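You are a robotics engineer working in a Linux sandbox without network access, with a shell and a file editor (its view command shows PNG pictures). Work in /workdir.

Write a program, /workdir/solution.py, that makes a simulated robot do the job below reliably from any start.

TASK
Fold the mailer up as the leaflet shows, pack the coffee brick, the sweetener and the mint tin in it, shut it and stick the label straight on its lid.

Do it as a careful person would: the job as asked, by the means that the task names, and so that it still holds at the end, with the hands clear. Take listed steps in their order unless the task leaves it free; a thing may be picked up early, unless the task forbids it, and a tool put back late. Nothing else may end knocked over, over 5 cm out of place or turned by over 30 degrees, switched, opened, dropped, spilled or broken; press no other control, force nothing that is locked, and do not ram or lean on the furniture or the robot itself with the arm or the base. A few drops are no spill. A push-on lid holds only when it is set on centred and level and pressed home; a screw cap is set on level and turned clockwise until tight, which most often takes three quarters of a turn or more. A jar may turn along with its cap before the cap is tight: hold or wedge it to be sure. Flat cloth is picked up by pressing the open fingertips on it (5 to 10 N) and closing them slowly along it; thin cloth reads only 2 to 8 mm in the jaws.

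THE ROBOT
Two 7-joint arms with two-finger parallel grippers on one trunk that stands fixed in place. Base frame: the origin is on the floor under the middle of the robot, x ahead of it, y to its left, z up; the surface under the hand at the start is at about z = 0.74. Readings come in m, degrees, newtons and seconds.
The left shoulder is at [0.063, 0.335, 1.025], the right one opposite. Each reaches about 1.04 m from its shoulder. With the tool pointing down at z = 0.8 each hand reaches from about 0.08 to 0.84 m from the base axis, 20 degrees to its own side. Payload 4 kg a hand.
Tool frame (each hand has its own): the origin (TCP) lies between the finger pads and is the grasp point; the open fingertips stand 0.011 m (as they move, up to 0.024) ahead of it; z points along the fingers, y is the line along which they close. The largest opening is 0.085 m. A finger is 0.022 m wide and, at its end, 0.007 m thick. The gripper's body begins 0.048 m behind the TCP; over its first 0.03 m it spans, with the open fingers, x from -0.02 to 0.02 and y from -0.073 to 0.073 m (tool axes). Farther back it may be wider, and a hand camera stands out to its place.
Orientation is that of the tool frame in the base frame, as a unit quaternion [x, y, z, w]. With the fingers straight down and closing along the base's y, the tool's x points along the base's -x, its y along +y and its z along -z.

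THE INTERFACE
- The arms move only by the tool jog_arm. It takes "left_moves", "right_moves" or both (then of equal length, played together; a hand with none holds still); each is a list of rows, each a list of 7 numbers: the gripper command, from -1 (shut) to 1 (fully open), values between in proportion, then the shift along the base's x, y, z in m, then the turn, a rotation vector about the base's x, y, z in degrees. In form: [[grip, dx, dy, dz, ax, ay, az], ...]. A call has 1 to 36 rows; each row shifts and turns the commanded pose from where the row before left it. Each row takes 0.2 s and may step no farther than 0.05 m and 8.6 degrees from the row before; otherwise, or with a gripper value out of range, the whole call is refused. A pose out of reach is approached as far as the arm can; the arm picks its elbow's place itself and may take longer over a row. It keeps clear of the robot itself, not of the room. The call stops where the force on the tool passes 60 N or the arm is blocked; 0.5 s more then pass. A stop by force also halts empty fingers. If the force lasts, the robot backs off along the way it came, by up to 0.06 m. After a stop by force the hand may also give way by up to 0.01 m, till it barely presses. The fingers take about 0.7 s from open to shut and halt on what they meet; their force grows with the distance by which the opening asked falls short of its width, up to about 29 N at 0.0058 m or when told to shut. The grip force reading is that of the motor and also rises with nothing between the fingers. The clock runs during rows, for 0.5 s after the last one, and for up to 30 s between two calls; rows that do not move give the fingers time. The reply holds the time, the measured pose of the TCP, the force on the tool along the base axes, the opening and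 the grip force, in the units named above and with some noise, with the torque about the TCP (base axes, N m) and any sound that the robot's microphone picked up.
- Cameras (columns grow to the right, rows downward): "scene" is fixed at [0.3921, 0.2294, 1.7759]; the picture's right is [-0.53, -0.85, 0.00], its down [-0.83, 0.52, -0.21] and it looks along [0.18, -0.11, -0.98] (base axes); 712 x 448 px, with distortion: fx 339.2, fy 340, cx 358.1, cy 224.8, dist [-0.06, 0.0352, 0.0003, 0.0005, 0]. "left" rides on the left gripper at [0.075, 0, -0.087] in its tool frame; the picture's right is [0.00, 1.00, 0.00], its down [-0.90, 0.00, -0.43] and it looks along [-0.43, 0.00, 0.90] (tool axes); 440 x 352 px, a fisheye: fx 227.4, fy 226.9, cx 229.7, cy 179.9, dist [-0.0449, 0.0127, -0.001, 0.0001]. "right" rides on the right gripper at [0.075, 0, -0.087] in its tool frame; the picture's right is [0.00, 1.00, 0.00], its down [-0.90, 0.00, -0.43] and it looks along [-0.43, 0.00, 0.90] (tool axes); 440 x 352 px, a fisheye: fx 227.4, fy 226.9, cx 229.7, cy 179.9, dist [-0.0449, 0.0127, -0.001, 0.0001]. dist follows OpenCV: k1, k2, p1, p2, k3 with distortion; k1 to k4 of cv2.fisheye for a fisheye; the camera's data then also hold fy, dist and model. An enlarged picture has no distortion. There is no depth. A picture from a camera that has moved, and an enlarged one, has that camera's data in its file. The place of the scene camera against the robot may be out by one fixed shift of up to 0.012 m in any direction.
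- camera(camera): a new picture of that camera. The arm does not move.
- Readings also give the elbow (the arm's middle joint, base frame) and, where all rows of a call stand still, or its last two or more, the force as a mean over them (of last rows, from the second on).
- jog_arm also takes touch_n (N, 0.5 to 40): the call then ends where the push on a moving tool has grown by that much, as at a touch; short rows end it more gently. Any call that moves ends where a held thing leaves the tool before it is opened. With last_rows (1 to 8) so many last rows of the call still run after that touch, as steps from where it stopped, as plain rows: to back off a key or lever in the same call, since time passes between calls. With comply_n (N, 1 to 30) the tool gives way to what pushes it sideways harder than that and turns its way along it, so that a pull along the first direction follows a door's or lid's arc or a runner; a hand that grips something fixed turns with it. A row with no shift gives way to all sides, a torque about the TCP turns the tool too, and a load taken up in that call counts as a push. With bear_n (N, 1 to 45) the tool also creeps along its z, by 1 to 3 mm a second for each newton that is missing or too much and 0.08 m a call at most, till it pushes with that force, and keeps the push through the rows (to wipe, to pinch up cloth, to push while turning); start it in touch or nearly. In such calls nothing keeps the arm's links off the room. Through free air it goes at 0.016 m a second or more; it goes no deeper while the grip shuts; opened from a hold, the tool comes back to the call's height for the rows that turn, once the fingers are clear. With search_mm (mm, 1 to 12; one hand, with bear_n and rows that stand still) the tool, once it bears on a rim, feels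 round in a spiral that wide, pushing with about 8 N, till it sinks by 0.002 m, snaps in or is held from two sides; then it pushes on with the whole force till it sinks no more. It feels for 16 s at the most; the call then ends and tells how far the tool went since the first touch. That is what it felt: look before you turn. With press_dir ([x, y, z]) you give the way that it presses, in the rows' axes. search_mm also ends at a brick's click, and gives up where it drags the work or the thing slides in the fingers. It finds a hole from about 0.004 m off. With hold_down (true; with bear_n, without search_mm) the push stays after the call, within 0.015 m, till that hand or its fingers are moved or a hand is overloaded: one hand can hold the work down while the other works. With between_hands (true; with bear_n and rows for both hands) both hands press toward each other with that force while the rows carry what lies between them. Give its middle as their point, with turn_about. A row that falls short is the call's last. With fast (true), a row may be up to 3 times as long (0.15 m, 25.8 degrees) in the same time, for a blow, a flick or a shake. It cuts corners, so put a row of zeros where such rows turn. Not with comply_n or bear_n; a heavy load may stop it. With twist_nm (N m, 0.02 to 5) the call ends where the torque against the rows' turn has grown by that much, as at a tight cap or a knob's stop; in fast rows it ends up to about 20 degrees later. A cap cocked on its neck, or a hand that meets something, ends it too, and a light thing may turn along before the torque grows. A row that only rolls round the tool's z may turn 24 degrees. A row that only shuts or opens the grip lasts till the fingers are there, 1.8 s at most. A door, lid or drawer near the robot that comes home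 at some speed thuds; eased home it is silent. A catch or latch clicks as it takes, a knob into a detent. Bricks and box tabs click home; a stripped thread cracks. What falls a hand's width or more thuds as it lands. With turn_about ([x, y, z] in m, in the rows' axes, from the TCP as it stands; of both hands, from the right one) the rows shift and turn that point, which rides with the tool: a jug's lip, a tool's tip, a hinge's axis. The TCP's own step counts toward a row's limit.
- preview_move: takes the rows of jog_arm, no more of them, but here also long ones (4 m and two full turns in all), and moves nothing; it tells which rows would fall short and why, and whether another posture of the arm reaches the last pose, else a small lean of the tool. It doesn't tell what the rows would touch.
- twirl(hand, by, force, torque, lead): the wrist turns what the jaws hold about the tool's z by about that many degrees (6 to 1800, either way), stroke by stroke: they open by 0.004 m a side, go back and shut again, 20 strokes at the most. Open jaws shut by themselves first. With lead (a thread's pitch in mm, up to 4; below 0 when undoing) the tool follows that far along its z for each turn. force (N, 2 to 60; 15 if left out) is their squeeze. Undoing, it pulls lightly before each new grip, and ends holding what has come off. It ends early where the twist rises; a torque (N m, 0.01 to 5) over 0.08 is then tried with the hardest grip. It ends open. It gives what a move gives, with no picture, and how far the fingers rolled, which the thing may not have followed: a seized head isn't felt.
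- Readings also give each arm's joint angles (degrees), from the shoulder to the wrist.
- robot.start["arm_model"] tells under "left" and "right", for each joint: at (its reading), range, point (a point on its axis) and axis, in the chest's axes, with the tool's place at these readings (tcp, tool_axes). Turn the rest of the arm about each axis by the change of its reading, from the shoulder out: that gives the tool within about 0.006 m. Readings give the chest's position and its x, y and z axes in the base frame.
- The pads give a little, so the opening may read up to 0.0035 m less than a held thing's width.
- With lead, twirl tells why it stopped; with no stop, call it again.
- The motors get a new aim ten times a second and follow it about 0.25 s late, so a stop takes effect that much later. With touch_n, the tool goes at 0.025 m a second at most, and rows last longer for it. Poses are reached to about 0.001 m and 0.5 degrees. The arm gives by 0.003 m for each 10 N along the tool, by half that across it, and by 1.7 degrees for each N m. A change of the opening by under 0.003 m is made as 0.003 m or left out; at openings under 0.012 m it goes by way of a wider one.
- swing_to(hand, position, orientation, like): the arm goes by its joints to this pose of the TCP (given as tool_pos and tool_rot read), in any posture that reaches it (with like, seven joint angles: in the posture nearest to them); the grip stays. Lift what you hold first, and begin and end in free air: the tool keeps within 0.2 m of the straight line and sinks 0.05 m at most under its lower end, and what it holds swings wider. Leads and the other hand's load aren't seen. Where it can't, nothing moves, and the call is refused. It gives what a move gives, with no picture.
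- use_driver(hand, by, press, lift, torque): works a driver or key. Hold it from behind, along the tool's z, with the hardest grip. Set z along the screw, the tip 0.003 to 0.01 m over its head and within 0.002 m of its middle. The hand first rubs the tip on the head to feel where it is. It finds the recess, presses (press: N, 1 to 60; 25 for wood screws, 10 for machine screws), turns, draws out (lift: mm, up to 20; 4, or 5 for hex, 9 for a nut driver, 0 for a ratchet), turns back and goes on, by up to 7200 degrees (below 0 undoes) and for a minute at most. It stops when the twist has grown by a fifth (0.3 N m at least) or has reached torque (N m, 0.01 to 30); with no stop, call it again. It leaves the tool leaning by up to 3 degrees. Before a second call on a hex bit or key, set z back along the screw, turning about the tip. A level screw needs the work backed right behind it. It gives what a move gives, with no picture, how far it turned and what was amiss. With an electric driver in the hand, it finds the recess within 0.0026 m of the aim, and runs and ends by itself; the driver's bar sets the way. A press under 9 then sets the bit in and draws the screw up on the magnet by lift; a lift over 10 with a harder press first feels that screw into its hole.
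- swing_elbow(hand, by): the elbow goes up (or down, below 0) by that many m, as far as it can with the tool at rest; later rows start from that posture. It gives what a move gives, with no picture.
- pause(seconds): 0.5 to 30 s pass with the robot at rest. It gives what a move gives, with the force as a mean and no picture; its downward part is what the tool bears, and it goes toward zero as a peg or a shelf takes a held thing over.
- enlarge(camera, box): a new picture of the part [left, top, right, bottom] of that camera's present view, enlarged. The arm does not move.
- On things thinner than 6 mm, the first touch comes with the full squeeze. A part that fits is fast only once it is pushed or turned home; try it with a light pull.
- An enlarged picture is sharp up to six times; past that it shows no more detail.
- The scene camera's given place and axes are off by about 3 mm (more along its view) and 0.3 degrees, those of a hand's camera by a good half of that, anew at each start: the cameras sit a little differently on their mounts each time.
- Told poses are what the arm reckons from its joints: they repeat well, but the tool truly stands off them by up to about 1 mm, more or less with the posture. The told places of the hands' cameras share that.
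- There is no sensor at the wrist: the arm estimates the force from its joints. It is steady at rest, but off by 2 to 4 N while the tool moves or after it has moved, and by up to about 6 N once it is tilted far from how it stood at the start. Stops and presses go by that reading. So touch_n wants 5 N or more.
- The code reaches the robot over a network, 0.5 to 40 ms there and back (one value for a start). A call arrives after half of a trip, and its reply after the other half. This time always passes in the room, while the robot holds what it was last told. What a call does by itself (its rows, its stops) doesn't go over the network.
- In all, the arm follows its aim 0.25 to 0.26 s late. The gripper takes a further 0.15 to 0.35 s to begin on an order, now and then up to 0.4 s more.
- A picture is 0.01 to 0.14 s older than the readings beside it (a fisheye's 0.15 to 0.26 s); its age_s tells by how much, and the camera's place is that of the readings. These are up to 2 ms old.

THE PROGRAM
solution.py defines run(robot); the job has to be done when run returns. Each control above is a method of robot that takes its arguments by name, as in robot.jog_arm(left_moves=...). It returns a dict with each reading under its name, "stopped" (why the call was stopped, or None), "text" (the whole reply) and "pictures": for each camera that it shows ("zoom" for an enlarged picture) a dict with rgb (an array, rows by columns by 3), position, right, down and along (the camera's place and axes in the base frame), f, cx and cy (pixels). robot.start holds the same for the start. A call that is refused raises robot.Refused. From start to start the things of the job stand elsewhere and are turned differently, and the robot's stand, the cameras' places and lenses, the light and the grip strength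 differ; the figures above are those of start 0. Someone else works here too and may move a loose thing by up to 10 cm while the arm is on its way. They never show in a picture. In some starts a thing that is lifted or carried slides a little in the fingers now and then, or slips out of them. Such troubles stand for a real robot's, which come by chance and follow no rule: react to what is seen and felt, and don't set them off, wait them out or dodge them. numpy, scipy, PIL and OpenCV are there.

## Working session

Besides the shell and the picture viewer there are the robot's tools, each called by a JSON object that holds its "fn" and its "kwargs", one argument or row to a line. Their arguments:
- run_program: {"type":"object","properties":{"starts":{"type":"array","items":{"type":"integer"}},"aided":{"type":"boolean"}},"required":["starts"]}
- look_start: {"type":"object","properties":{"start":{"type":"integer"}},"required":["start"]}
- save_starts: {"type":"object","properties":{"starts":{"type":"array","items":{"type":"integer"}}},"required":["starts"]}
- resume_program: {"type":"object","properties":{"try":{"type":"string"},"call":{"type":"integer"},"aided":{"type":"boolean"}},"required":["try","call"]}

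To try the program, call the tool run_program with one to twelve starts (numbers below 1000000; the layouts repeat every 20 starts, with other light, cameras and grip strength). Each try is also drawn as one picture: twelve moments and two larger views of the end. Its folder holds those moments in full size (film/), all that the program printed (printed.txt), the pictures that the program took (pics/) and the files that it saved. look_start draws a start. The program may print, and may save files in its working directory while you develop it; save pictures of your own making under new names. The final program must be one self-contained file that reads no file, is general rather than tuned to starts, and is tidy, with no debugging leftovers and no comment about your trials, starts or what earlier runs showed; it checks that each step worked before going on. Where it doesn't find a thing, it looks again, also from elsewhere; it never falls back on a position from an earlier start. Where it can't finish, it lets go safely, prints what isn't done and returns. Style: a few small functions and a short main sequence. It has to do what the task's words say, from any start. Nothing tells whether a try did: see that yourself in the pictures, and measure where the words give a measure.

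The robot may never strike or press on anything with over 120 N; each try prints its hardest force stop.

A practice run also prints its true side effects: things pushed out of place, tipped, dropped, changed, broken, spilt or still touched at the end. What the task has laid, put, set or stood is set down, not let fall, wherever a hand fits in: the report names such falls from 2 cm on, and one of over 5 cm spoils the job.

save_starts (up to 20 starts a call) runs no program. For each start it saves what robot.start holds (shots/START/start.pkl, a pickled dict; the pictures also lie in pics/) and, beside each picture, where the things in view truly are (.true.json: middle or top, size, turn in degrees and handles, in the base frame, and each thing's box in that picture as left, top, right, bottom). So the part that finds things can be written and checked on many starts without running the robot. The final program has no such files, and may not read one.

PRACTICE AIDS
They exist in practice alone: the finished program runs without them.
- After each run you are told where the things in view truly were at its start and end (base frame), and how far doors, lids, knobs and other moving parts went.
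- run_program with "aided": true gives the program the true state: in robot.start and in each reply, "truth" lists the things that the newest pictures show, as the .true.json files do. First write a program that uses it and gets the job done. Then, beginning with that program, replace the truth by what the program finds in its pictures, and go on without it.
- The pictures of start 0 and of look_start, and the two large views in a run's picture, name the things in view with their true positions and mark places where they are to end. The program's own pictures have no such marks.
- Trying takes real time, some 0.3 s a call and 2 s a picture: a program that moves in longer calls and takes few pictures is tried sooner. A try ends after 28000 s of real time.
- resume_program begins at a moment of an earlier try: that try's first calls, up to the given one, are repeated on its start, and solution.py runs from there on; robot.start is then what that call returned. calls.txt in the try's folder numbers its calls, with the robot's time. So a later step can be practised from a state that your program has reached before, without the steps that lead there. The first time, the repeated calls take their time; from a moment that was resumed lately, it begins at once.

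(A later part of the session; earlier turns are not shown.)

```bash
cd /workdir && wc -l src/*.py && cat src/c_arms.py
```

```text
   82 src/a_base.py
  231 src/b_vision.py
  324 src/c_arms.py
  901 src/d_steps.py
  116 src/z_debug.py
 1654 total
# ---------------------------------------------------------------- arms

TIP = 23.5  # from the TCP to the shut fingertips
ROW_TIME, MAX_ROWS, ROW_TURN = 0.2, 36, 8.4
FAST = 225  # mm a second
DOWN, OUT, AHEAD = -Z, X, Y
UPRIGHT = (DOWN, OUT)  # a tool's way along the fingers, and its camera's side
PARK = np.array([400.0, -380.0, 270.0])


def pose_of(tip, axes):
    """A pose as tip, tilt from straight down and the camera's bearing: fit to interpolate."""
    axis = np.cross(DOWN, axes[:, 2]) + 1e-12
    tilt = unit(axis) * np.degrees(np.arctan2(np.linalg.norm(axis), -axes[2, 2]))
    return np.array([*tip, *tilt, bearing(turn(-tilt) @ axes[:, 0])])


def axes_of(pose):
    return turn(pose[3:6]) @ tool(DOWN, np.array([cos(pose[6]), sin(pose[6]), 0]))


def tcp_of(pose):
    """The TCP in the base frame, in metres."""
    return (pose[:3] + TABLE - TIP * axes_of(pose)[:, 2]) / 1000


class Hand:
    """One hand: what it reads, where it is told to be, and the poses that it has yet to pass."""

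    def __init__(self, job, name, side):
        self.job, self.name, self.side = job, name, side
        self.mirror = np.array([side, 1.0, 1.0])
        self.shoulder = np.array([63.0, -335.0 * side, 285.0])
        self.gap, self.holds, self.queue, self.aim = self.opening, None, [], None
        self.sync()

    def reading(self, key):
        return np.array(self.job.readings[f"{self.name}_{key}"], float)

    @property
    def opening(self):
        return 1000 * float(self.reading("opening"))

    @property
    def loaded(self):
        """Whether the fingers are shut on one of the goods."""
        return self.gap == 0 and self.opening > 15

    @property
    def force(self):
        """The force on the tool along the hand's own axes of the mailer."""
        return self.reading("contact_force") @ self.job.box.axes * self.mirror

    @property
    def pose(self):
        axes = Rotation.from_quat(self.reading("tool_rot")).as_matrix()
        return pose_of(1000 * self.reading("tool_pos") - TABLE + TIP * axes[:, 2], axes)

    @property
    def where(self):
        return self.job.box.from_base(self.pose[:3]) * self.mirror

    @property
    def goal(self):
        return self.queue[-1][0] if self.queue else self.aim

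    def wrist(self, pose):
        """The wrist as seen from the shoulder."""
        return pose[:3] - 334 * axes_of(pose)[:, 2] - self.shoulder

    def forearm(self):
        """Points along the arm from the elbow to the gripper's body."""
        pose, elbow = self.pose, 1000 * self.reading("elbow") - TABLE
        wrist, body = (pose[:3] - back * axes_of(pose)[:, 2] for back in (334, 150))
        return np.vstack([np.linspace(elbow, wrist, 12), np.linspace(wrist, body, 8)])

    def roll(self, pose):
        """How far the last joint has to be from the middle of its range."""
        return wrap(pose[6] - bearing(self.wrist(pose)))

    def leaning(self, tip):
        """The way for the fingers to point: down, and outward as far as the arm's length asks."""
        out = (tip - self.shoulder) * (1, 1, 0)
        return DOWN + unit(out) * np.clip((np.hypot(np.linalg.norm(out), tip[2] + 49) - 705) / 250, 0, 0.5)

    def sync(self):
        """Take the measured pose as the one that the next rows start from."""
        pose = self.pose
        wound = bearing(self.wrist(pose)) + self.side * self.reading("joint angles")[6]
        pose[6] = wound + wrap(pose[6] - wound)
        self.aim = pose

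    def steps(self, start, end, speed):
        turning = np.linalg.norm(end[3:6] - start[3:6]) + abs(end[6] - start[6])
        count = max(1, np.linalg.norm(end[:3] - start[:3]) / (speed * ROW_TIME), turning / ROW_TURN)
        return list(np.linspace(start, end, int(np.ceil(count - 1e-6)) + 1)[1:])

    def reach(self, tip, axes, gap=None, speed=150, wait=0):
        """Queue a move to a pose in the base frame, rolling the way that the last joint allows."""
        start, end = self.goal, pose_of(tip, axes)
        if abs(wrap(end[6] - start[6])) < 45:
            end[6] = start[6] + wrap(end[6] - start[6])
        else:
            end[6] = bearing(self.wrist(end)) + self.roll(end)
        self.gap = self.gap if gap is None else gap
        self.queue += [(pose, self.gap) for pose in self.steps(start, end, speed) + [end] * wait]
        return self

    def to(self, point, facing=None, gap=None, speed=150, wait=0):
        """Queue a move to a point in the hand's own axes of the mailer."""
        box, axes = self.job.box, axes_of(self.goal)
        if facing is not None:
            axes = box.axes @ tool(*(self.mirror * way for way in facing))
        return self.reach(box.to_base(self.mirror * point), axes, gap, speed, wait)

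    def path(self, points, speed=150, wait=0):
        for point in points:
            self.to(point, speed=speed)
        return self.wait(wait)

    def wait(self, rows):
        self.queue += [(self.goal, self.gap)] * rows
        return self

    def grip(self, gap, wait=2):
        self.gap = gap
        return self.wait(1 + wait)

    def rise(self, height, speed=150):
        """Queue a move straight up to at least this height."""
        x, y, z = self.goal[:3]
        return self.reach((x, y, max(z, height)), axes_of(self.goal), speed=speed)

    def release(self):
        """Queue taking the hand off what it holds down."""
        if self.holds is not None:
            self.holds = None
            self.reach(self.pose[:3] + 2 * Z, axes_of(self.aim), speed=80).rise(120)
        return self

    def give_way(self, other):
        """Queue waiting till the other hand has left the mailer."""
        over = [np.linalg.norm((pose[:3] - self.job.box.origin)[:2]) < 130 for pose, _ in other.queue]
        return self.wait(sum(over) - len(self.queue))

    def park(self):
        """Queue going to the side, out of the scene camera's view of the work."""
        self.release().rise(150)
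        return self.reach(PARK * (1, self.side, 1), tool(DOWN, -self.side * Y), speed=FAST)

    def rows(self, count):
        """The next queued poses as rows of jog_arm; a hand that runs out stands still."""
        self.wait(count - len(self.queue))
        poses, rows = [self.aim] + [pose for pose, _ in self.queue], []
        for last, pose, (_, gap) in zip(poses, poses[1:count + 1], self.queue):
            spin = Rotation.from_matrix(axes_of(pose) @ axes_of(last).T).as_rotvec(degrees=True)
            row = [np.clip(gap / 42.5 - 1, -1, 1), *(tcp_of(pose) - tcp_of(last)), *spin]
            rows.append([round(float(value), 7) for value in row])
        return rows

    def resume(self, done):
        """After a call that ended early, queue the rest of the way from where the hand stands."""
        rest = self.queue[done:]
        self.sync()
        self.queue = [(step, gap) for pose, gap in rest[:1] for step in self.steps(self.aim, pose, FAST)]
        self.queue += rest[1:]

    def swing(self, tip, axes, like=None):
        """Go to a pose by the joints, which may change the arm's posture."""
        pose = pose_of(tip, axes)
        if like is None:
            like = [self.side * bearing(self.wrist(pose)), 40, 0, 85, 0, 55, self.side * self.roll(pose)]
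        self.job.go()
        try:
            reply = self.job.call("swing_to", hand=self.name, position=tcp_of(pose).tolist(),
                                  orientation=Rotation.from_matrix(axes).as_quat().tolist(),
                                  like=[float(angle) for angle in like])
        except self.job.robot.Refused as refusal:
            raise Blocked(str(refusal)) from refusal
        self.sync()
        if reply["stopped"]:
            raise Blocked(reply["stopped"])

    def settle(self):
        """Make sure that a free hand stands where it was told to, its elbow up and no joint flipped."""
        if abs(np.prod(sin(self.reading("joint angles")[1:3]))) > 0.25:
            self.job.call("swing_elbow", hand=self.name, by=0.3)
        aim, pose, joints = self.aim, self.pose, self.reading("joint angles")
        off = np.linalg.norm(pose[:3] - aim[:3])
        askew = np.degrees(Rotation.from_matrix(axes_of(pose) @ axes_of(aim).T).magnitude())
        if off > 2 or askew > 1.5:
            self.sync()
        if off > 30 or askew > 8 or abs(joints[2]) > 100 or joints[5] < 0:
            self.unwind()
            self.reach((*aim[:2], max(150, aim[2])), axes_of(aim), speed=FAST).reach(aim[:3], axes_of(aim))
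            self.job.go()

    def unwind(self):
        """Go as near to the parking place as the joints allow, and swing into the usual posture there."""
        parked = self.park().goal
        with contextlib.suppress(Blocked):
            self.job.go()
        self.swing(parked[:3], axes_of(parked))


class Job:
    """The robot and what it knows of the table."""

    def __init__(self, robot):
        self.robot, self.readings = robot, dict(robot.start)
        self.scene = Picture(robot.start["pictures"]["scene"])
        self.correction = (Frame(0, 0, 0), Frame(0, 0, 0))  # of the scene camera's place
        self.box, self.edges, self.walls = Frame(0, 0, SQUARE), BLANK, set()
        self.goods, self.lifted, self.packed = {}, set(), set()
        self.label = self.near = self.far = None
        self.pictures, self.clicks, self.calibrated = [], 0, False
        self.left, self.right = self.hands = Hand(self, "left", -1), Hand(self, "right", 1)

    def other(self, hand):
        return self.left if hand is self.right else self.right

    def call(self, control, **arguments):
        reply = getattr(self.robot, control)(**arguments)
        self.readings.update(reply)
        self.clicks += sum(line.count("click") for line in re.findall("heard:.*", reply["text"]))
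        return reply

    def go(self, **options):
        """Play the queued moves of both hands together, going on after harmless breaks."""
        breaks = 0
        while hands := [hand for hand in self.hands if hand.queue]:
            count = min(MAX_ROWS, max(len(hand.queue) for hand in hands))
            moves = {f"{hand.name}_moves": hand.rows(count) for hand in hands}
            reply = self.call("jog_arm", **moves, **options)
            let_go = re.search(r"row (\d+).*left the tool", reply["stopped"] or "")
            short = re.search(r"out of reach.*?row (\d+)", reply["text"])
            breaks += bool(let_go or short)
            if reply["stopped"] and not let_go or breaks > 8:
                for hand in self.hands:
                    hand.resume(len(hand.queue))
                raise Blocked(reply["stopped"] or "out of reach")
            for hand in hands:
                if let_go or short:
                    hand.resume(int(let_go.group(1)) - 1 if let_go else int(short.group(1)))
                else:
                    hand.aim, hand.queue = hand.queue[count - 1][0], hand.queue[count:]
            for hand in self.hands:
                if hand.holds and hand.force[2] < 10 and not hand.queue:
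                    if not (let_go or short):
                        raise Blocked("the hold on the mailer is lost")
                    hand.wait(1).resume(0)

    def bear(self, hand, newtons, way):
        """Play a hand's queued moves while it pushes along a way of its own axes."""
        self.go(bear_n=newtons, press_dir=(self.box.axes @ (hand.mirror * way)).tolist())
        hand.sync()

    def stand(self):
        """Finish the queued moves and let the cameras catch up."""
        self.go()
        for hand in self.hands:
            if hand.holds is None and not hand.loaded:
                hand.settle()
        time.sleep(0.25)

    def picture(self, camera):
        picture = Picture(self.call("camera", camera=camera)["pictures"][camera])
        return picture.correct(*self.correction) if camera == "scene" else picture

    def close_up(self, centre, radius):
        """An enlarged scene picture of the table round a point."""
        u, v = self.scene.pixels(np.asarray(centre) + grid((-radius, radius), (-radius, radius)))
        height, width = self.scene.layers["light"].shape
        box = np.clip([u.min(), v.min(), u.max(), v.max()], 0, [width, height, width, height])
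        reply = self.call("enlarge", camera="scene", box=[int(edge) for edge in box])
        picture = Picture(reply["pictures"]["zoom"]).correct(*self.correction)
        for hand in self.hands:
            picture.hide(hand.forearm(), 65)
        return picture

    def glance(self):
        """Take a picture of the mailer with each camera."""
        self.stand()
        self.pictures = [self.close_up(self.box.to_base((0, 60, 0)), 260),
                         self.picture("left"), self.picture("right")]

    def look(self, *more_edges):
        """Find the mailer again; False if it has moved. One that an arm hides is taken to be in place."""
        self.glance()
        edges = np.vstack([self.edges, *more_edges])
        box, support = fit_edges(self.pictures, "card", edges, self.box)
        if support < SURE and not any(hand.holds for hand in self.hands):
            rough = search_card(self.picture("scene"), edges, self.box, 120, 24)
            box, support = max((box, support), fit_edges(self.pictures, "card", edges, rough),
                               key=lambda fit: fit[1])
        if support < SURE / 2:
            if any(hand.holds or np.linalg.norm(hand.where[:2]) < 150 for hand in self.hands):
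                return True
            raise Blocked("the mailer does not show")
        moved = np.linalg.norm(box.origin - self.box.origin) > 25
        self.box = box
        return not moved

    def sees_past(self, *points):
        """Whether the last look showed the table through these points, or at least no card."""
        values = [picture.sample("card", self.box.to_base(points)) for picture in self.pictures]
        return (any(np.mean(seen < BLUE) >= 0.5 for seen in values)
                or not any(np.mean(seen > BROWN) >= 0.5 for seen in values))

    def withdraw(self):
        """Let go of the card, lift the hands off the work, the holding one last, and park them."""
        order = sorted(self.hands, key=lambda hand: hand.holds is not None)
        for hand in order:
            hand.queue, hand.holds = [], None
        for hand in order:
            if hand.opening > 1.2:
                hand.grip(max(70, hand.opening))
            hand.rise(290, speed=100)
            with contextlib.suppress(Blocked):
                self.go()
        for hand in self.hands:
            hand.unwind()
```

```bash
cd /workdir && cat src/d_steps.py | sed -n 1,420p
```

```text
# ---------------------------------------------------------------- placing the mailer

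BLANK_AREA = [(-250, 250, -68, 68), (-195, 195, -135, 135), (-152, 152, 135, 260), (-90, 90, 260, 330)]
RIGHT_AREA = [(-250, 250, -68, 68), (-162, 162, -135, 135)]
LEFT_AREA = [(-250, 105, -68, 68), (-162, 105, -135, 135)]
FLAP_ROOM = [(-60, 130, 260, 400)]  # what the hands need round the card
RIGHT_ROOM = [(0, 290, -145, 145), (0, 215, -160, 160)]
LEFT_ROOM = [(-300, 195, -55, 55), (-215, 0, -160, 160)]
ACROSS = np.arange(-130, 141, 5)  # the ys at which both hands can work on the mailer
MIDDLE = np.array([0.0, 58.0, 0.0])  # of the smallest circle round the flat blank
NOTCH = np.array([173.3, 74.3, 0.0])  # a fingertip in the corner between an ear and a side wall


def survey(job):
    """Park the hands and find the table's edges, the blank, the label and the goods."""
    for hand in job.hands:
        hand.park().grip(0, wait=0)
    job.stand()
    scene = job.picture("scene")
    job.near, job.far = table_depth(scene)
    job.box = search_card(scene, BLANK, Frame(job.near + 200, 0, 0), 228, 180)
    job.look()
    job.far = max(job.far, job.box.to_base(BLANK[:, :3])[:, 0].max())
    locate_label(job, scene, job.pictures[2])
    find_goods(job, scene, job.pictures[1])
    return True


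def locate_label(job, *pictures):
    """Search for the label in these pictures, and then in new ones from other places."""
    centres = grid(np.arange(job.near, job.far, 8), np.arange(-560, -100, 8))
    places = [(300, -480, 270), (560, -330, 240), (400, -150, 270)]
    while (label := search_label(pictures, centres)) is None:
        if not places:
            raise Unfinished("the label does not show")
        job.right.reach(places.pop(0), tool(DOWN, -Y), speed=FAST)
        job.stand()
        pictures = job.picture("scene"), job.picture("right")
    job.label = label


def find_goods(job, *pictures):
    """Note where the unpacked goods lie, on the left of the feeder, and tell which of them show."""
    centres = grid(np.arange(job.near, job.far + 30, 10), np.arange(job.label.y + 130, 560, 10))
    found = {name: find_good(pictures, name, centres) for name in GOODS if name not in job.packed}
    found = {name: good for name, good in found.items() if good}
    job.goods.update(found)
    return found


def crowding(job, frame, area):
    """How deep the goods, and above all the feeder, would lie in rectangles round a frame."""
    def depths(points, radius):
        x, y, _ = frame.from_base(np.reshape(points, (-1, 3))).T
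        gaps = np.min([np.max([x0 - x, x - x1, y0 - y, y - y1], 0) for x0, x1, y0, y1 in area], 0)
        return np.maximum(0, radius - gaps)

    goods = [good.origin for good in job.goods.values()]
    return 20 * depths(job.label.to_base(FEEDER[::2, :3]), 18).max() + depths(goods, 45).sum()


def between(start, end, part):
    """A frame on the way from one to another; the shift is over before a long turn is."""
    yaw = start.yaw + part * (end.yaw - start.yaw)
    shift = min(1.0, part * (1 + abs(end.yaw - start.yaw) / 40))
    middle = (1 - shift) * start.to_base(MIDDLE) + shift * end.to_base(MIDDLE)
    x, y, _ = middle - turn(Z * yaw) @ MIDDLE
    return Frame(x, y, yaw)


def free_place(job, xs, ys, area, room=()):
    """The square place that disturbs the least, on the way there and once there."""
    yaw = job.box.yaw + (SQUARE - job.box.yaw + 270) % 360 - 270
    stops = 5 + int(abs(yaw - job.box.yaw) / 8)

    def cost(place):
        way = [between(job.box, place, part) for part in np.linspace(0, 1, stops)[1:-1]]
        swept = np.max([crowding(job, frame, area) for frame in way])
        distance = np.linalg.norm(place.origin - job.box.origin)
        return crowding(job, place, [*area, *room]) + swept / 2 + distance / 15

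    return min((Frame(x, y, yaw) for x in xs for y in ys), key=cost)


def lies_at(job, place, distance, angle):
    return np.linalg.norm(job.box.origin - place.origin) < distance and abs(job.box.yaw - place.yaw) < angle


def flap_line(job):
    """How far out the flat blank lies while its flap is within reach, and the ys that it may have."""
    x = max(job.near + 20, np.clip(job.far - 405, 350, 400))
    return x, np.arange(-120, 31 + 1.8 * max(0, 400 - x), 5)


def calibrate(job):
    """Correct the scene camera's place by how the hand cameras see the flat blank."""
    seen, support = fit_edges(job.pictures[:1], "card", BLANK, job.box, free_scale=True)
    true, hand_support = fit_edges(job.pictures[1:], "card", BLANK, job.box)
    if min(support, hand_support) > 0.25 and not job.calibrated:
        job.correction, job.box, job.calibrated = (seen, true), true, True
        job.near, job.far = (true.to_base(seen.from_base(x * X))[0] for x in (job.near, job.far))


def blank_place(job):
    """The blank's front edge lies just over the table's, or well inside where that is too near."""
    return free_place(job, [job.near + (120 if job.near > 260 else 175)], ACROSS, BLANK_AREA)


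def cage_grip(job, place):
    """The hands' notches that allow the most of the turn to a place, and that part of the turn."""
    wanted, options = place.yaw - job.box.yaw, []
    for signs in itertools.product((1, -1), (1, -1), (1,)):
        notches = {job.left: np.array(signs), job.right: np.array(signs) * (-1, -1, 1)}
        angle = wrap(job.box.yaw + bearing(NOTCH * signs))
        turned = np.clip(wanted, min(0, 15 - angle), max(0, 165 - angle))
        stretch = max(np.linalg.norm((job.box.to_base(NOTCH * sign) - hand.shoulder)[:2])
                      for hand, sign in notches.items())
        cost = abs(wanted - turned) + abs(angle + turned / 2 - 90) / 10 + 3 * max(0, stretch - 700)
        if 10 < angle < 170:
            options.append((cost, notches, turned / wanted if wanted else 1.0))
    return min(options, key=lambda option: option[0])[1:]


def cage_camera(job, hand, sign, end):
    """The side for a caging hand's camera: outside, unless the last joint cannot follow the turn so."""
    first, last = (pose_of(frame.to_base(NOTCH * sign), frame.axes @ tool(DOWN, X * sign))
                   for frame in (job.box, end))
    rolled = end.yaw - job.box.yaw - wrap(bearing(hand.wrist(last)) - bearing(hand.wrist(first)))
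    midway = wrap(hand.roll(first) + rolled / 2)
    return X * sign * (1 if abs(midway) < max(90, 140 - abs(rolled) / 2) else -1)


def slide_blank(job):
    """Cage the flat blank between two fingertips and slide it square before the robot."""
    place = blank_place(job)
    if job.calibrated and lies_at(job, place, 10, 4):
        return True
    notches, part = cage_grip(job, place)
    end = between(job.box, place, part)
    cameras = {hand: cage_camera(job, hand, sign, end) for hand, sign in notches.items()}

    def cage(frame, play, height, speed):
        for hand, sign in notches.items():
            tip = frame.to_base((NOTCH + (play, play, height)) * sign)
            hand.reach(tip, tool(hand.leaning(tip), frame.axes @ cameras[hand]), 0, speed)

    cage(job.box, 9, 110, FAST)
    if not job.look():
        return False
    calibrate(job)
    place = blank_place(job)
    cage(job.box, 9, 10, 150)
    job.go()
    cage(job.box, 9, -0.7, 30)
    cage(job.box, -2.5, -0.7, 30)
    job.go()
    count = int(np.linalg.norm(place.origin - job.box.origin) / 10 + abs(place.yaw - job.box.yaw) / 3)
    for frame in [between(job.box, place, step) for step in np.linspace(0, part, count + 2)[1:]]:
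        cage(frame, -2.5, -0.7, FAST)
    job.go()
    job.box = frame
    for play, height in ((-2.5, 0.5), (9, 1), (9, 110)):
        cage(job.box, play, height, 120)
    job.look()
    return lies_at(job, place, 10, 4)


def pinches_card(hand):
    return 1.2 < hand.opening < 6.5


def carry(job, hand, place):
    """Take the mailer by its front wall and draw it over the table to a place."""
    other = job.other(hand).park()
    hand.release()
    if lies_at(job, place, 12, 2.5):
        job.go()
        return True
    hand.rise(130).give_way(other).to((45, -68, 140), UPRIGHT, 60, FAST)
    if not job.look():
        return False
    hand.to((45, -67, 35)).grip(0)
    job.go()
    held = pinches_card(hand)
    if held:
        job.box = place
        hand.to((45, -66.5, 35), UPRIGHT, speed=90, wait=1)
    hand.grip(60, wait=1).rise(130)
    job.go()
    return held


def place_for_flap(job):
    x, ys = flap_line(job)
    return carry(job, job.left, free_place(job, [x], ys, BLANK_AREA, FLAP_ROOM))


def place_for_side(job, hand):
    xs = max(470, job.near + 120) + np.array([0, 30])
    space = (RIGHT_AREA, RIGHT_ROOM) if hand is job.right else (LEFT_AREA, LEFT_ROOM)
    find_goods(job, job.picture("scene"))
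    return carry(job, job.other(hand), free_place(job, xs, ACROSS, *space))


def place_for_lid(job):
    yaw = job.box.yaw + wrap(SQUARE - job.box.yaw)
    return carry(job, job.right, Frame(max(510, job.near + 130), 30, yaw))


def place_for_label(job):
    """Push the shut mailer out by its front wall if it has come too near for the right arm."""
    hand = job.left
    if job.box.x > 500:
        return True
    hand.to((0, -105, 140), (DOWN, AHEAD), 70, FAST)
    if not job.look():
        return False
    hand.to((0, -105, 25)).to((0, 515 - job.box.x - 78.7, 25), speed=60, wait=1)
    job.box = Frame(515, job.box.y, job.box.yaw)
    hand.to((0, -105, 25)).rise(140)
    job.look()
    return job.box.x > 500


# ---------------------------------------------------------------- folding

ON_FLOOR = (25, -5, 9), (-0.6, 0, -1)
ON_WALL = (103, -15, 63), (-0.62, 0, -1), 60, (8, 0)


def hold(job, hand, spot, along, gap=0, pull=(0, 0)):
    """Look at the mailer and hold it down at a spot, unless this hand does so already."""
    if hand.holds == spot:
        job.stand()
        return
    hand.release().to(np.add(spot, (30, 0, 110 - spot[2] / 2)), (along, OUT), gap, FAST)
    if not job.look():
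        raise Blocked("the mailer has been moved")
    hand.path([np.add(spot, (0, 0, 45)), np.add(spot, (0, 0, 5))])
    job.go()
    free, aim = hand.force, np.add(spot, (1, -2, -16))
    hand.holds = spot
    hand.to(aim, speed=45, wait=1)
    job.go()
    hand.to(aim + (hand.force - free - (*pull, 32)) / (1.5, 1.5, 1.8), speed=45)
    job.go()


def pry(job, hand, edge, way, span, rise, newtons, lead=0):
    """Push on a free edge that lies `span` out from its crease, and raise it by friction."""
    start = np.array([*edge, 0.0]) + 17.3 * way
    hand.path([start + lead * way + 50 * Z, start + lead * way + 6 * Z, start + 4 * Z])
    hand.path([start - Z, start - 11.5 * way - Z], speed=30, wait=1)
    job.go()
    hand.wait(6)
    for z in np.linspace(0, rise, 5)[1:]:
        hand.to(start - (11.5 + span - np.sqrt(span ** 2 - z ** 2)) * way + z * Z, speed=20)
    job.bear(hand, newtons, -way)


def stand_up(job, hand, edge, way, span):
    """Pry a flat panel twice, as the first time only softens its crease, and push it upright."""
    pry(job, hand, edge, way, span, span / 2, 14)
    hand.to(hand.where + 25 * way, wait=1)
    job.go()
    hand.sync()
    pry(job, hand, edge, way, span, span * 0.67, 12)
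    hand.path([hand.where - 15 * way + 3 * Z, (*edge, span * 0.73) - (span - 12) * way], speed=60)
    job.go()
    hand.sync()


def behind(x, hinge, way, angle, radius):
    """Where a fingertip's side touches the back of a panel that is raised about a crease along x."""
    out = 11.3 + radius * cos(angle) + 1.2 * sin(angle)
    return x, hinge + way * out, 1.2 + radius * sin(angle) - 1.2 * cos(angle)


def crease_front_wall(job):
    """Raise the front wall and bend it far over, so that it springs back upright."""
    hand = job.left
    hand.to((25, -152, 110), (DOWN, AHEAD), 0, FAST)
    hold(job, job.right, (0, 45, 9), (-0.7, -0.1, -1), pull=(0, 3))
    stand_up(job, hand, (25, -135), -Y, 68.5)
    arc = [behind(x, -66.5, -1, angle, 52) for x, angle in ((50, 90), (70, 105), (70, 120), (70, 140))]
    hand.path(arc, 100).to(behind(70, -66.5, -1, 160, 52), speed=60, wait=25)
    hand.path(arc[::-1] + [(50, -110, 50), (50, -130, 140)])
    job.edges = np.vstack([PANELS, FLAT_LID, FLAT_FLAP])
    job.look()
    return job.sees_past((-80, -110, 0), (-40, -110, 0), (40, -110, 0), (80, -110, 0))


def crease_flap(job):
    """Stand the tuck flap up, to serve as a handle for the lid."""
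    hand = job.right
    hand.to((45, 335, 130), ((-0.36, 0, -1), AHEAD), 0, FAST)
    hold(job, job.left, (20, 180, 9), (-0.7, 0, -1), pull=(0, -3))
    stand_up(job, hand, (45, 328.5), Y, 63.5)
    arc = [behind(65, 265, 1, angle, 49) for angle in (90, 105, 120, 135)]
    hand.path(arc, 100, wait=4).path(arc[-2::-1] + [(65, 305, 50), (65, 305, 130)])
    job.edges = np.vstack([PANELS, FLAT_LID])
    job.look()
    return job.sees_past((-50, 322, 0), (-20, 322, 0), (20, 322, 0), (50, 322, 0))


def raise_lid(job):
    """Pinch the flap and swing the lid and the back wall up by it."""
    hand = job.right

    def swing_up(*angles):
        for lid, flap in angles:
            way = np.array([0, cos(flap), sin(flap)])
            point = (30, 66.5 + 198.5 * cos(lid), 1.2 + 198.5 * sin(lid)) + 35 * way
            hand.to(point, (-way, OUT), speed=110)

    hand.to((30, 275, 120), ((0, 0.18, -1), OUT), 85)
    hold(job, job.left, (200, 20, 9), (-0.6, 0, -1))
    hand.to((30, 275, 25)).grip(0).to((30, 263, 35), wait=2)
    job.go()
    if not pinches_card(hand):
        hand.grip(85).rise(120)
        return False
    swing_up((10, 100), (20, 100), (35, 100), (50, 100), (70, 100), (90, 103), (110, 112), (122, 115))
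    hand.wait(15)
    swing_up((105, 105), (90, 92))
    hand.grip(85, wait=1).to((30, 95, 295)).to((20, 250, 290), ((-0.2, 0, -1), AHEAD), 0, FAST)
    job.edges = PANELS
    job.look()
    return job.sees_past((-80, 255, 0), (-50, 255, 0), (50, 255, 0), (80, 255, 0))


def crease_back_wall(job):
    """Push the back wall far over the floor, so that it springs back upright with the lid."""
    hand = job.right
    hand.to((20, 250, 290), ((-0.2, 0, -1), AHEAD), 0, FAST)
    hold(job, job.left, (200, 20, 9), (-0.6, 0, -1))
    way_in = [(75, 130), (90, 130), (105, 130), (120, 130), (122, 90), (124, 52)]
    hand.to((20, 250, 130), speed=FAST).to((20, 160, 125))
    hand.path([behind(20, 66.5, 1, *place) for place in way_in], 120)
    hand.path([behind(20, 66.5, 1, angle, 52) for angle in (140, 152, 160, 165)], 30, wait=25)
    hand.path([behind(20, 66.5, 1, angle, 52) for angle in (140, 120, 100)], 120)
    hand.path([(20, 140, 60), (200, 170, 200)])
    job.look()
    return job.sees_past((0, 130, 0), (40, 130, 0), (80, 130, 0))


def fold_ears(job, hand):
    """Bend the two ears of one side far inward, so that they rest along the floor's edge."""
    def facing(end, angle):
        """The back ear is started low, by the fingertip, or its wall would tip it onto the card."""
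        back = -np.interp(angle, (90, 135), (0.75, 0.55)), np.interp(angle, (20, 70), (0, 0.35)), -1
        return back if end > 0 else (-0.45, -0.2, -1), OUT

    def sweep(end, angles, speed):
        for angle in angles:
            off = 11 + 4 * sin(angle)
            x, y = 100 + 50 * cos(angle) + off * sin(angle), 69 - 50 * sin(angle) + off * cos(angle)
            hand.to((x, end * y, 14), facing(end, angle), speed=speed)

    hand.to((230, -30, 130), UPRIGHT, 0, FAST)
    hold(job, job.other(hand), *ON_FLOOR)
    for end in (-1, 1):
        hand.to((200, end * 30, 110), facing(end, 0))
        hand.path([(190, end * 135 - 5, 110), (144, end * 135 - 5, 14)])
        sweep(end, (-20, 0, 30, 60, 90, 110, 135, 162), 85)
        hand.wait(9)
        sweep(end, (135, 110, 90, 70), 110)
        hand.path([(150, end * 10, 40), (190, end * 10, 110)], 110)
    hand.to((200, 0, 130), UPRIGHT)
    job.look()
    side = hand.side
    return all(job.sees_past(*[(side * x, end * y, 35) for x, y in ((135, 78), (135, 88), (150, 90))])
               for end in (-1, 1))


def square_walls(job, hand):
    """Nudge the front and the back wall upright, so that the side wall can close over the ears."""
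    hold(job, job.other(hand), *ON_FLOOR)
    hand.to((200, -60, 120), ((-0.3, 0, -1), OUT)).path([(75, -115, 110), (75, -115, 50)])
    hand.to((75, -72, 50), speed=60, wait=3).path([(75, -115, 50), (75, -115, 120)])
    way_round = [(250, -20, 180), (220, 143, 180), (65, 143, 180)]
    hand.path(way_round, FAST).to((65, 58, 180), speed=70, wait=3).to((65, 143, 180))
    hand.path(way_round[1::-1], FAST)
    job.go()
    return True


def crease_inner_wall(job, hand):
    """Raise the inner wall's end and bend it over onto the outer wall."""
    hand.to((263, -8, 110), UPRIGHT, 0, FAST)
    hold(job, job.other(hand), *ON_FLOOR)
    job.look()
    pry(job, hand, (246, -8), X, 74, 47, 10)
    hand.path([hand.where - 15 * X, (195, -20, 45), (175, -20, 40), (135, -20, 40)], 60, wait=7)
    hand.path([(200, -20, 45), (235, -20, 45), (235, -20, 110)])
    job.edges = np.vstack([FRONT_WALL, side_edges(job, job.other(hand))])
    job.look(outline(INNER_FOOT, high=np.nan, sides=(hand.side,)))
    return job.sees_past(*[(hand.side * 232, y, 0) for y in (-45, -25, 25, 45)])


def side_edges(job, hand):
    """What shows of one side: its flat panels, or its wall once that stands."""
    if hand in job.walls:
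        return outline(SIDE_WALL, high=71.5, sides=(hand.side,))
    return outline(*PANEL, sides=(hand.side,))


def raise_outer_wall(job, hand):
    """Raise the outer wall against the ears."""
    hand.to((232, -18, 110), UPRIGHT, 0, FAST)
    hold(job, job.other(hand), *ON_FLOOR)
    pry(job, hand, (180, -18), X, 74, 48, 10, lead=35)
    hand.path([hand.where - 15 * X, (116, -18, 50)], 60, wait=7).path([(190, -18, 50), (230, -18, 120)])
    job.glance()
    return job.sees_past(*[(hand.side * 168, y, 0) for y in (-50, -25, 25, 50)])


def roll_inner_wall(job, hand):
    """Take both walls between the fingers, roll the inner one down and click its tabs home."""
    def straddle(wall, radius, offset, lean, gap, speed=60):
```

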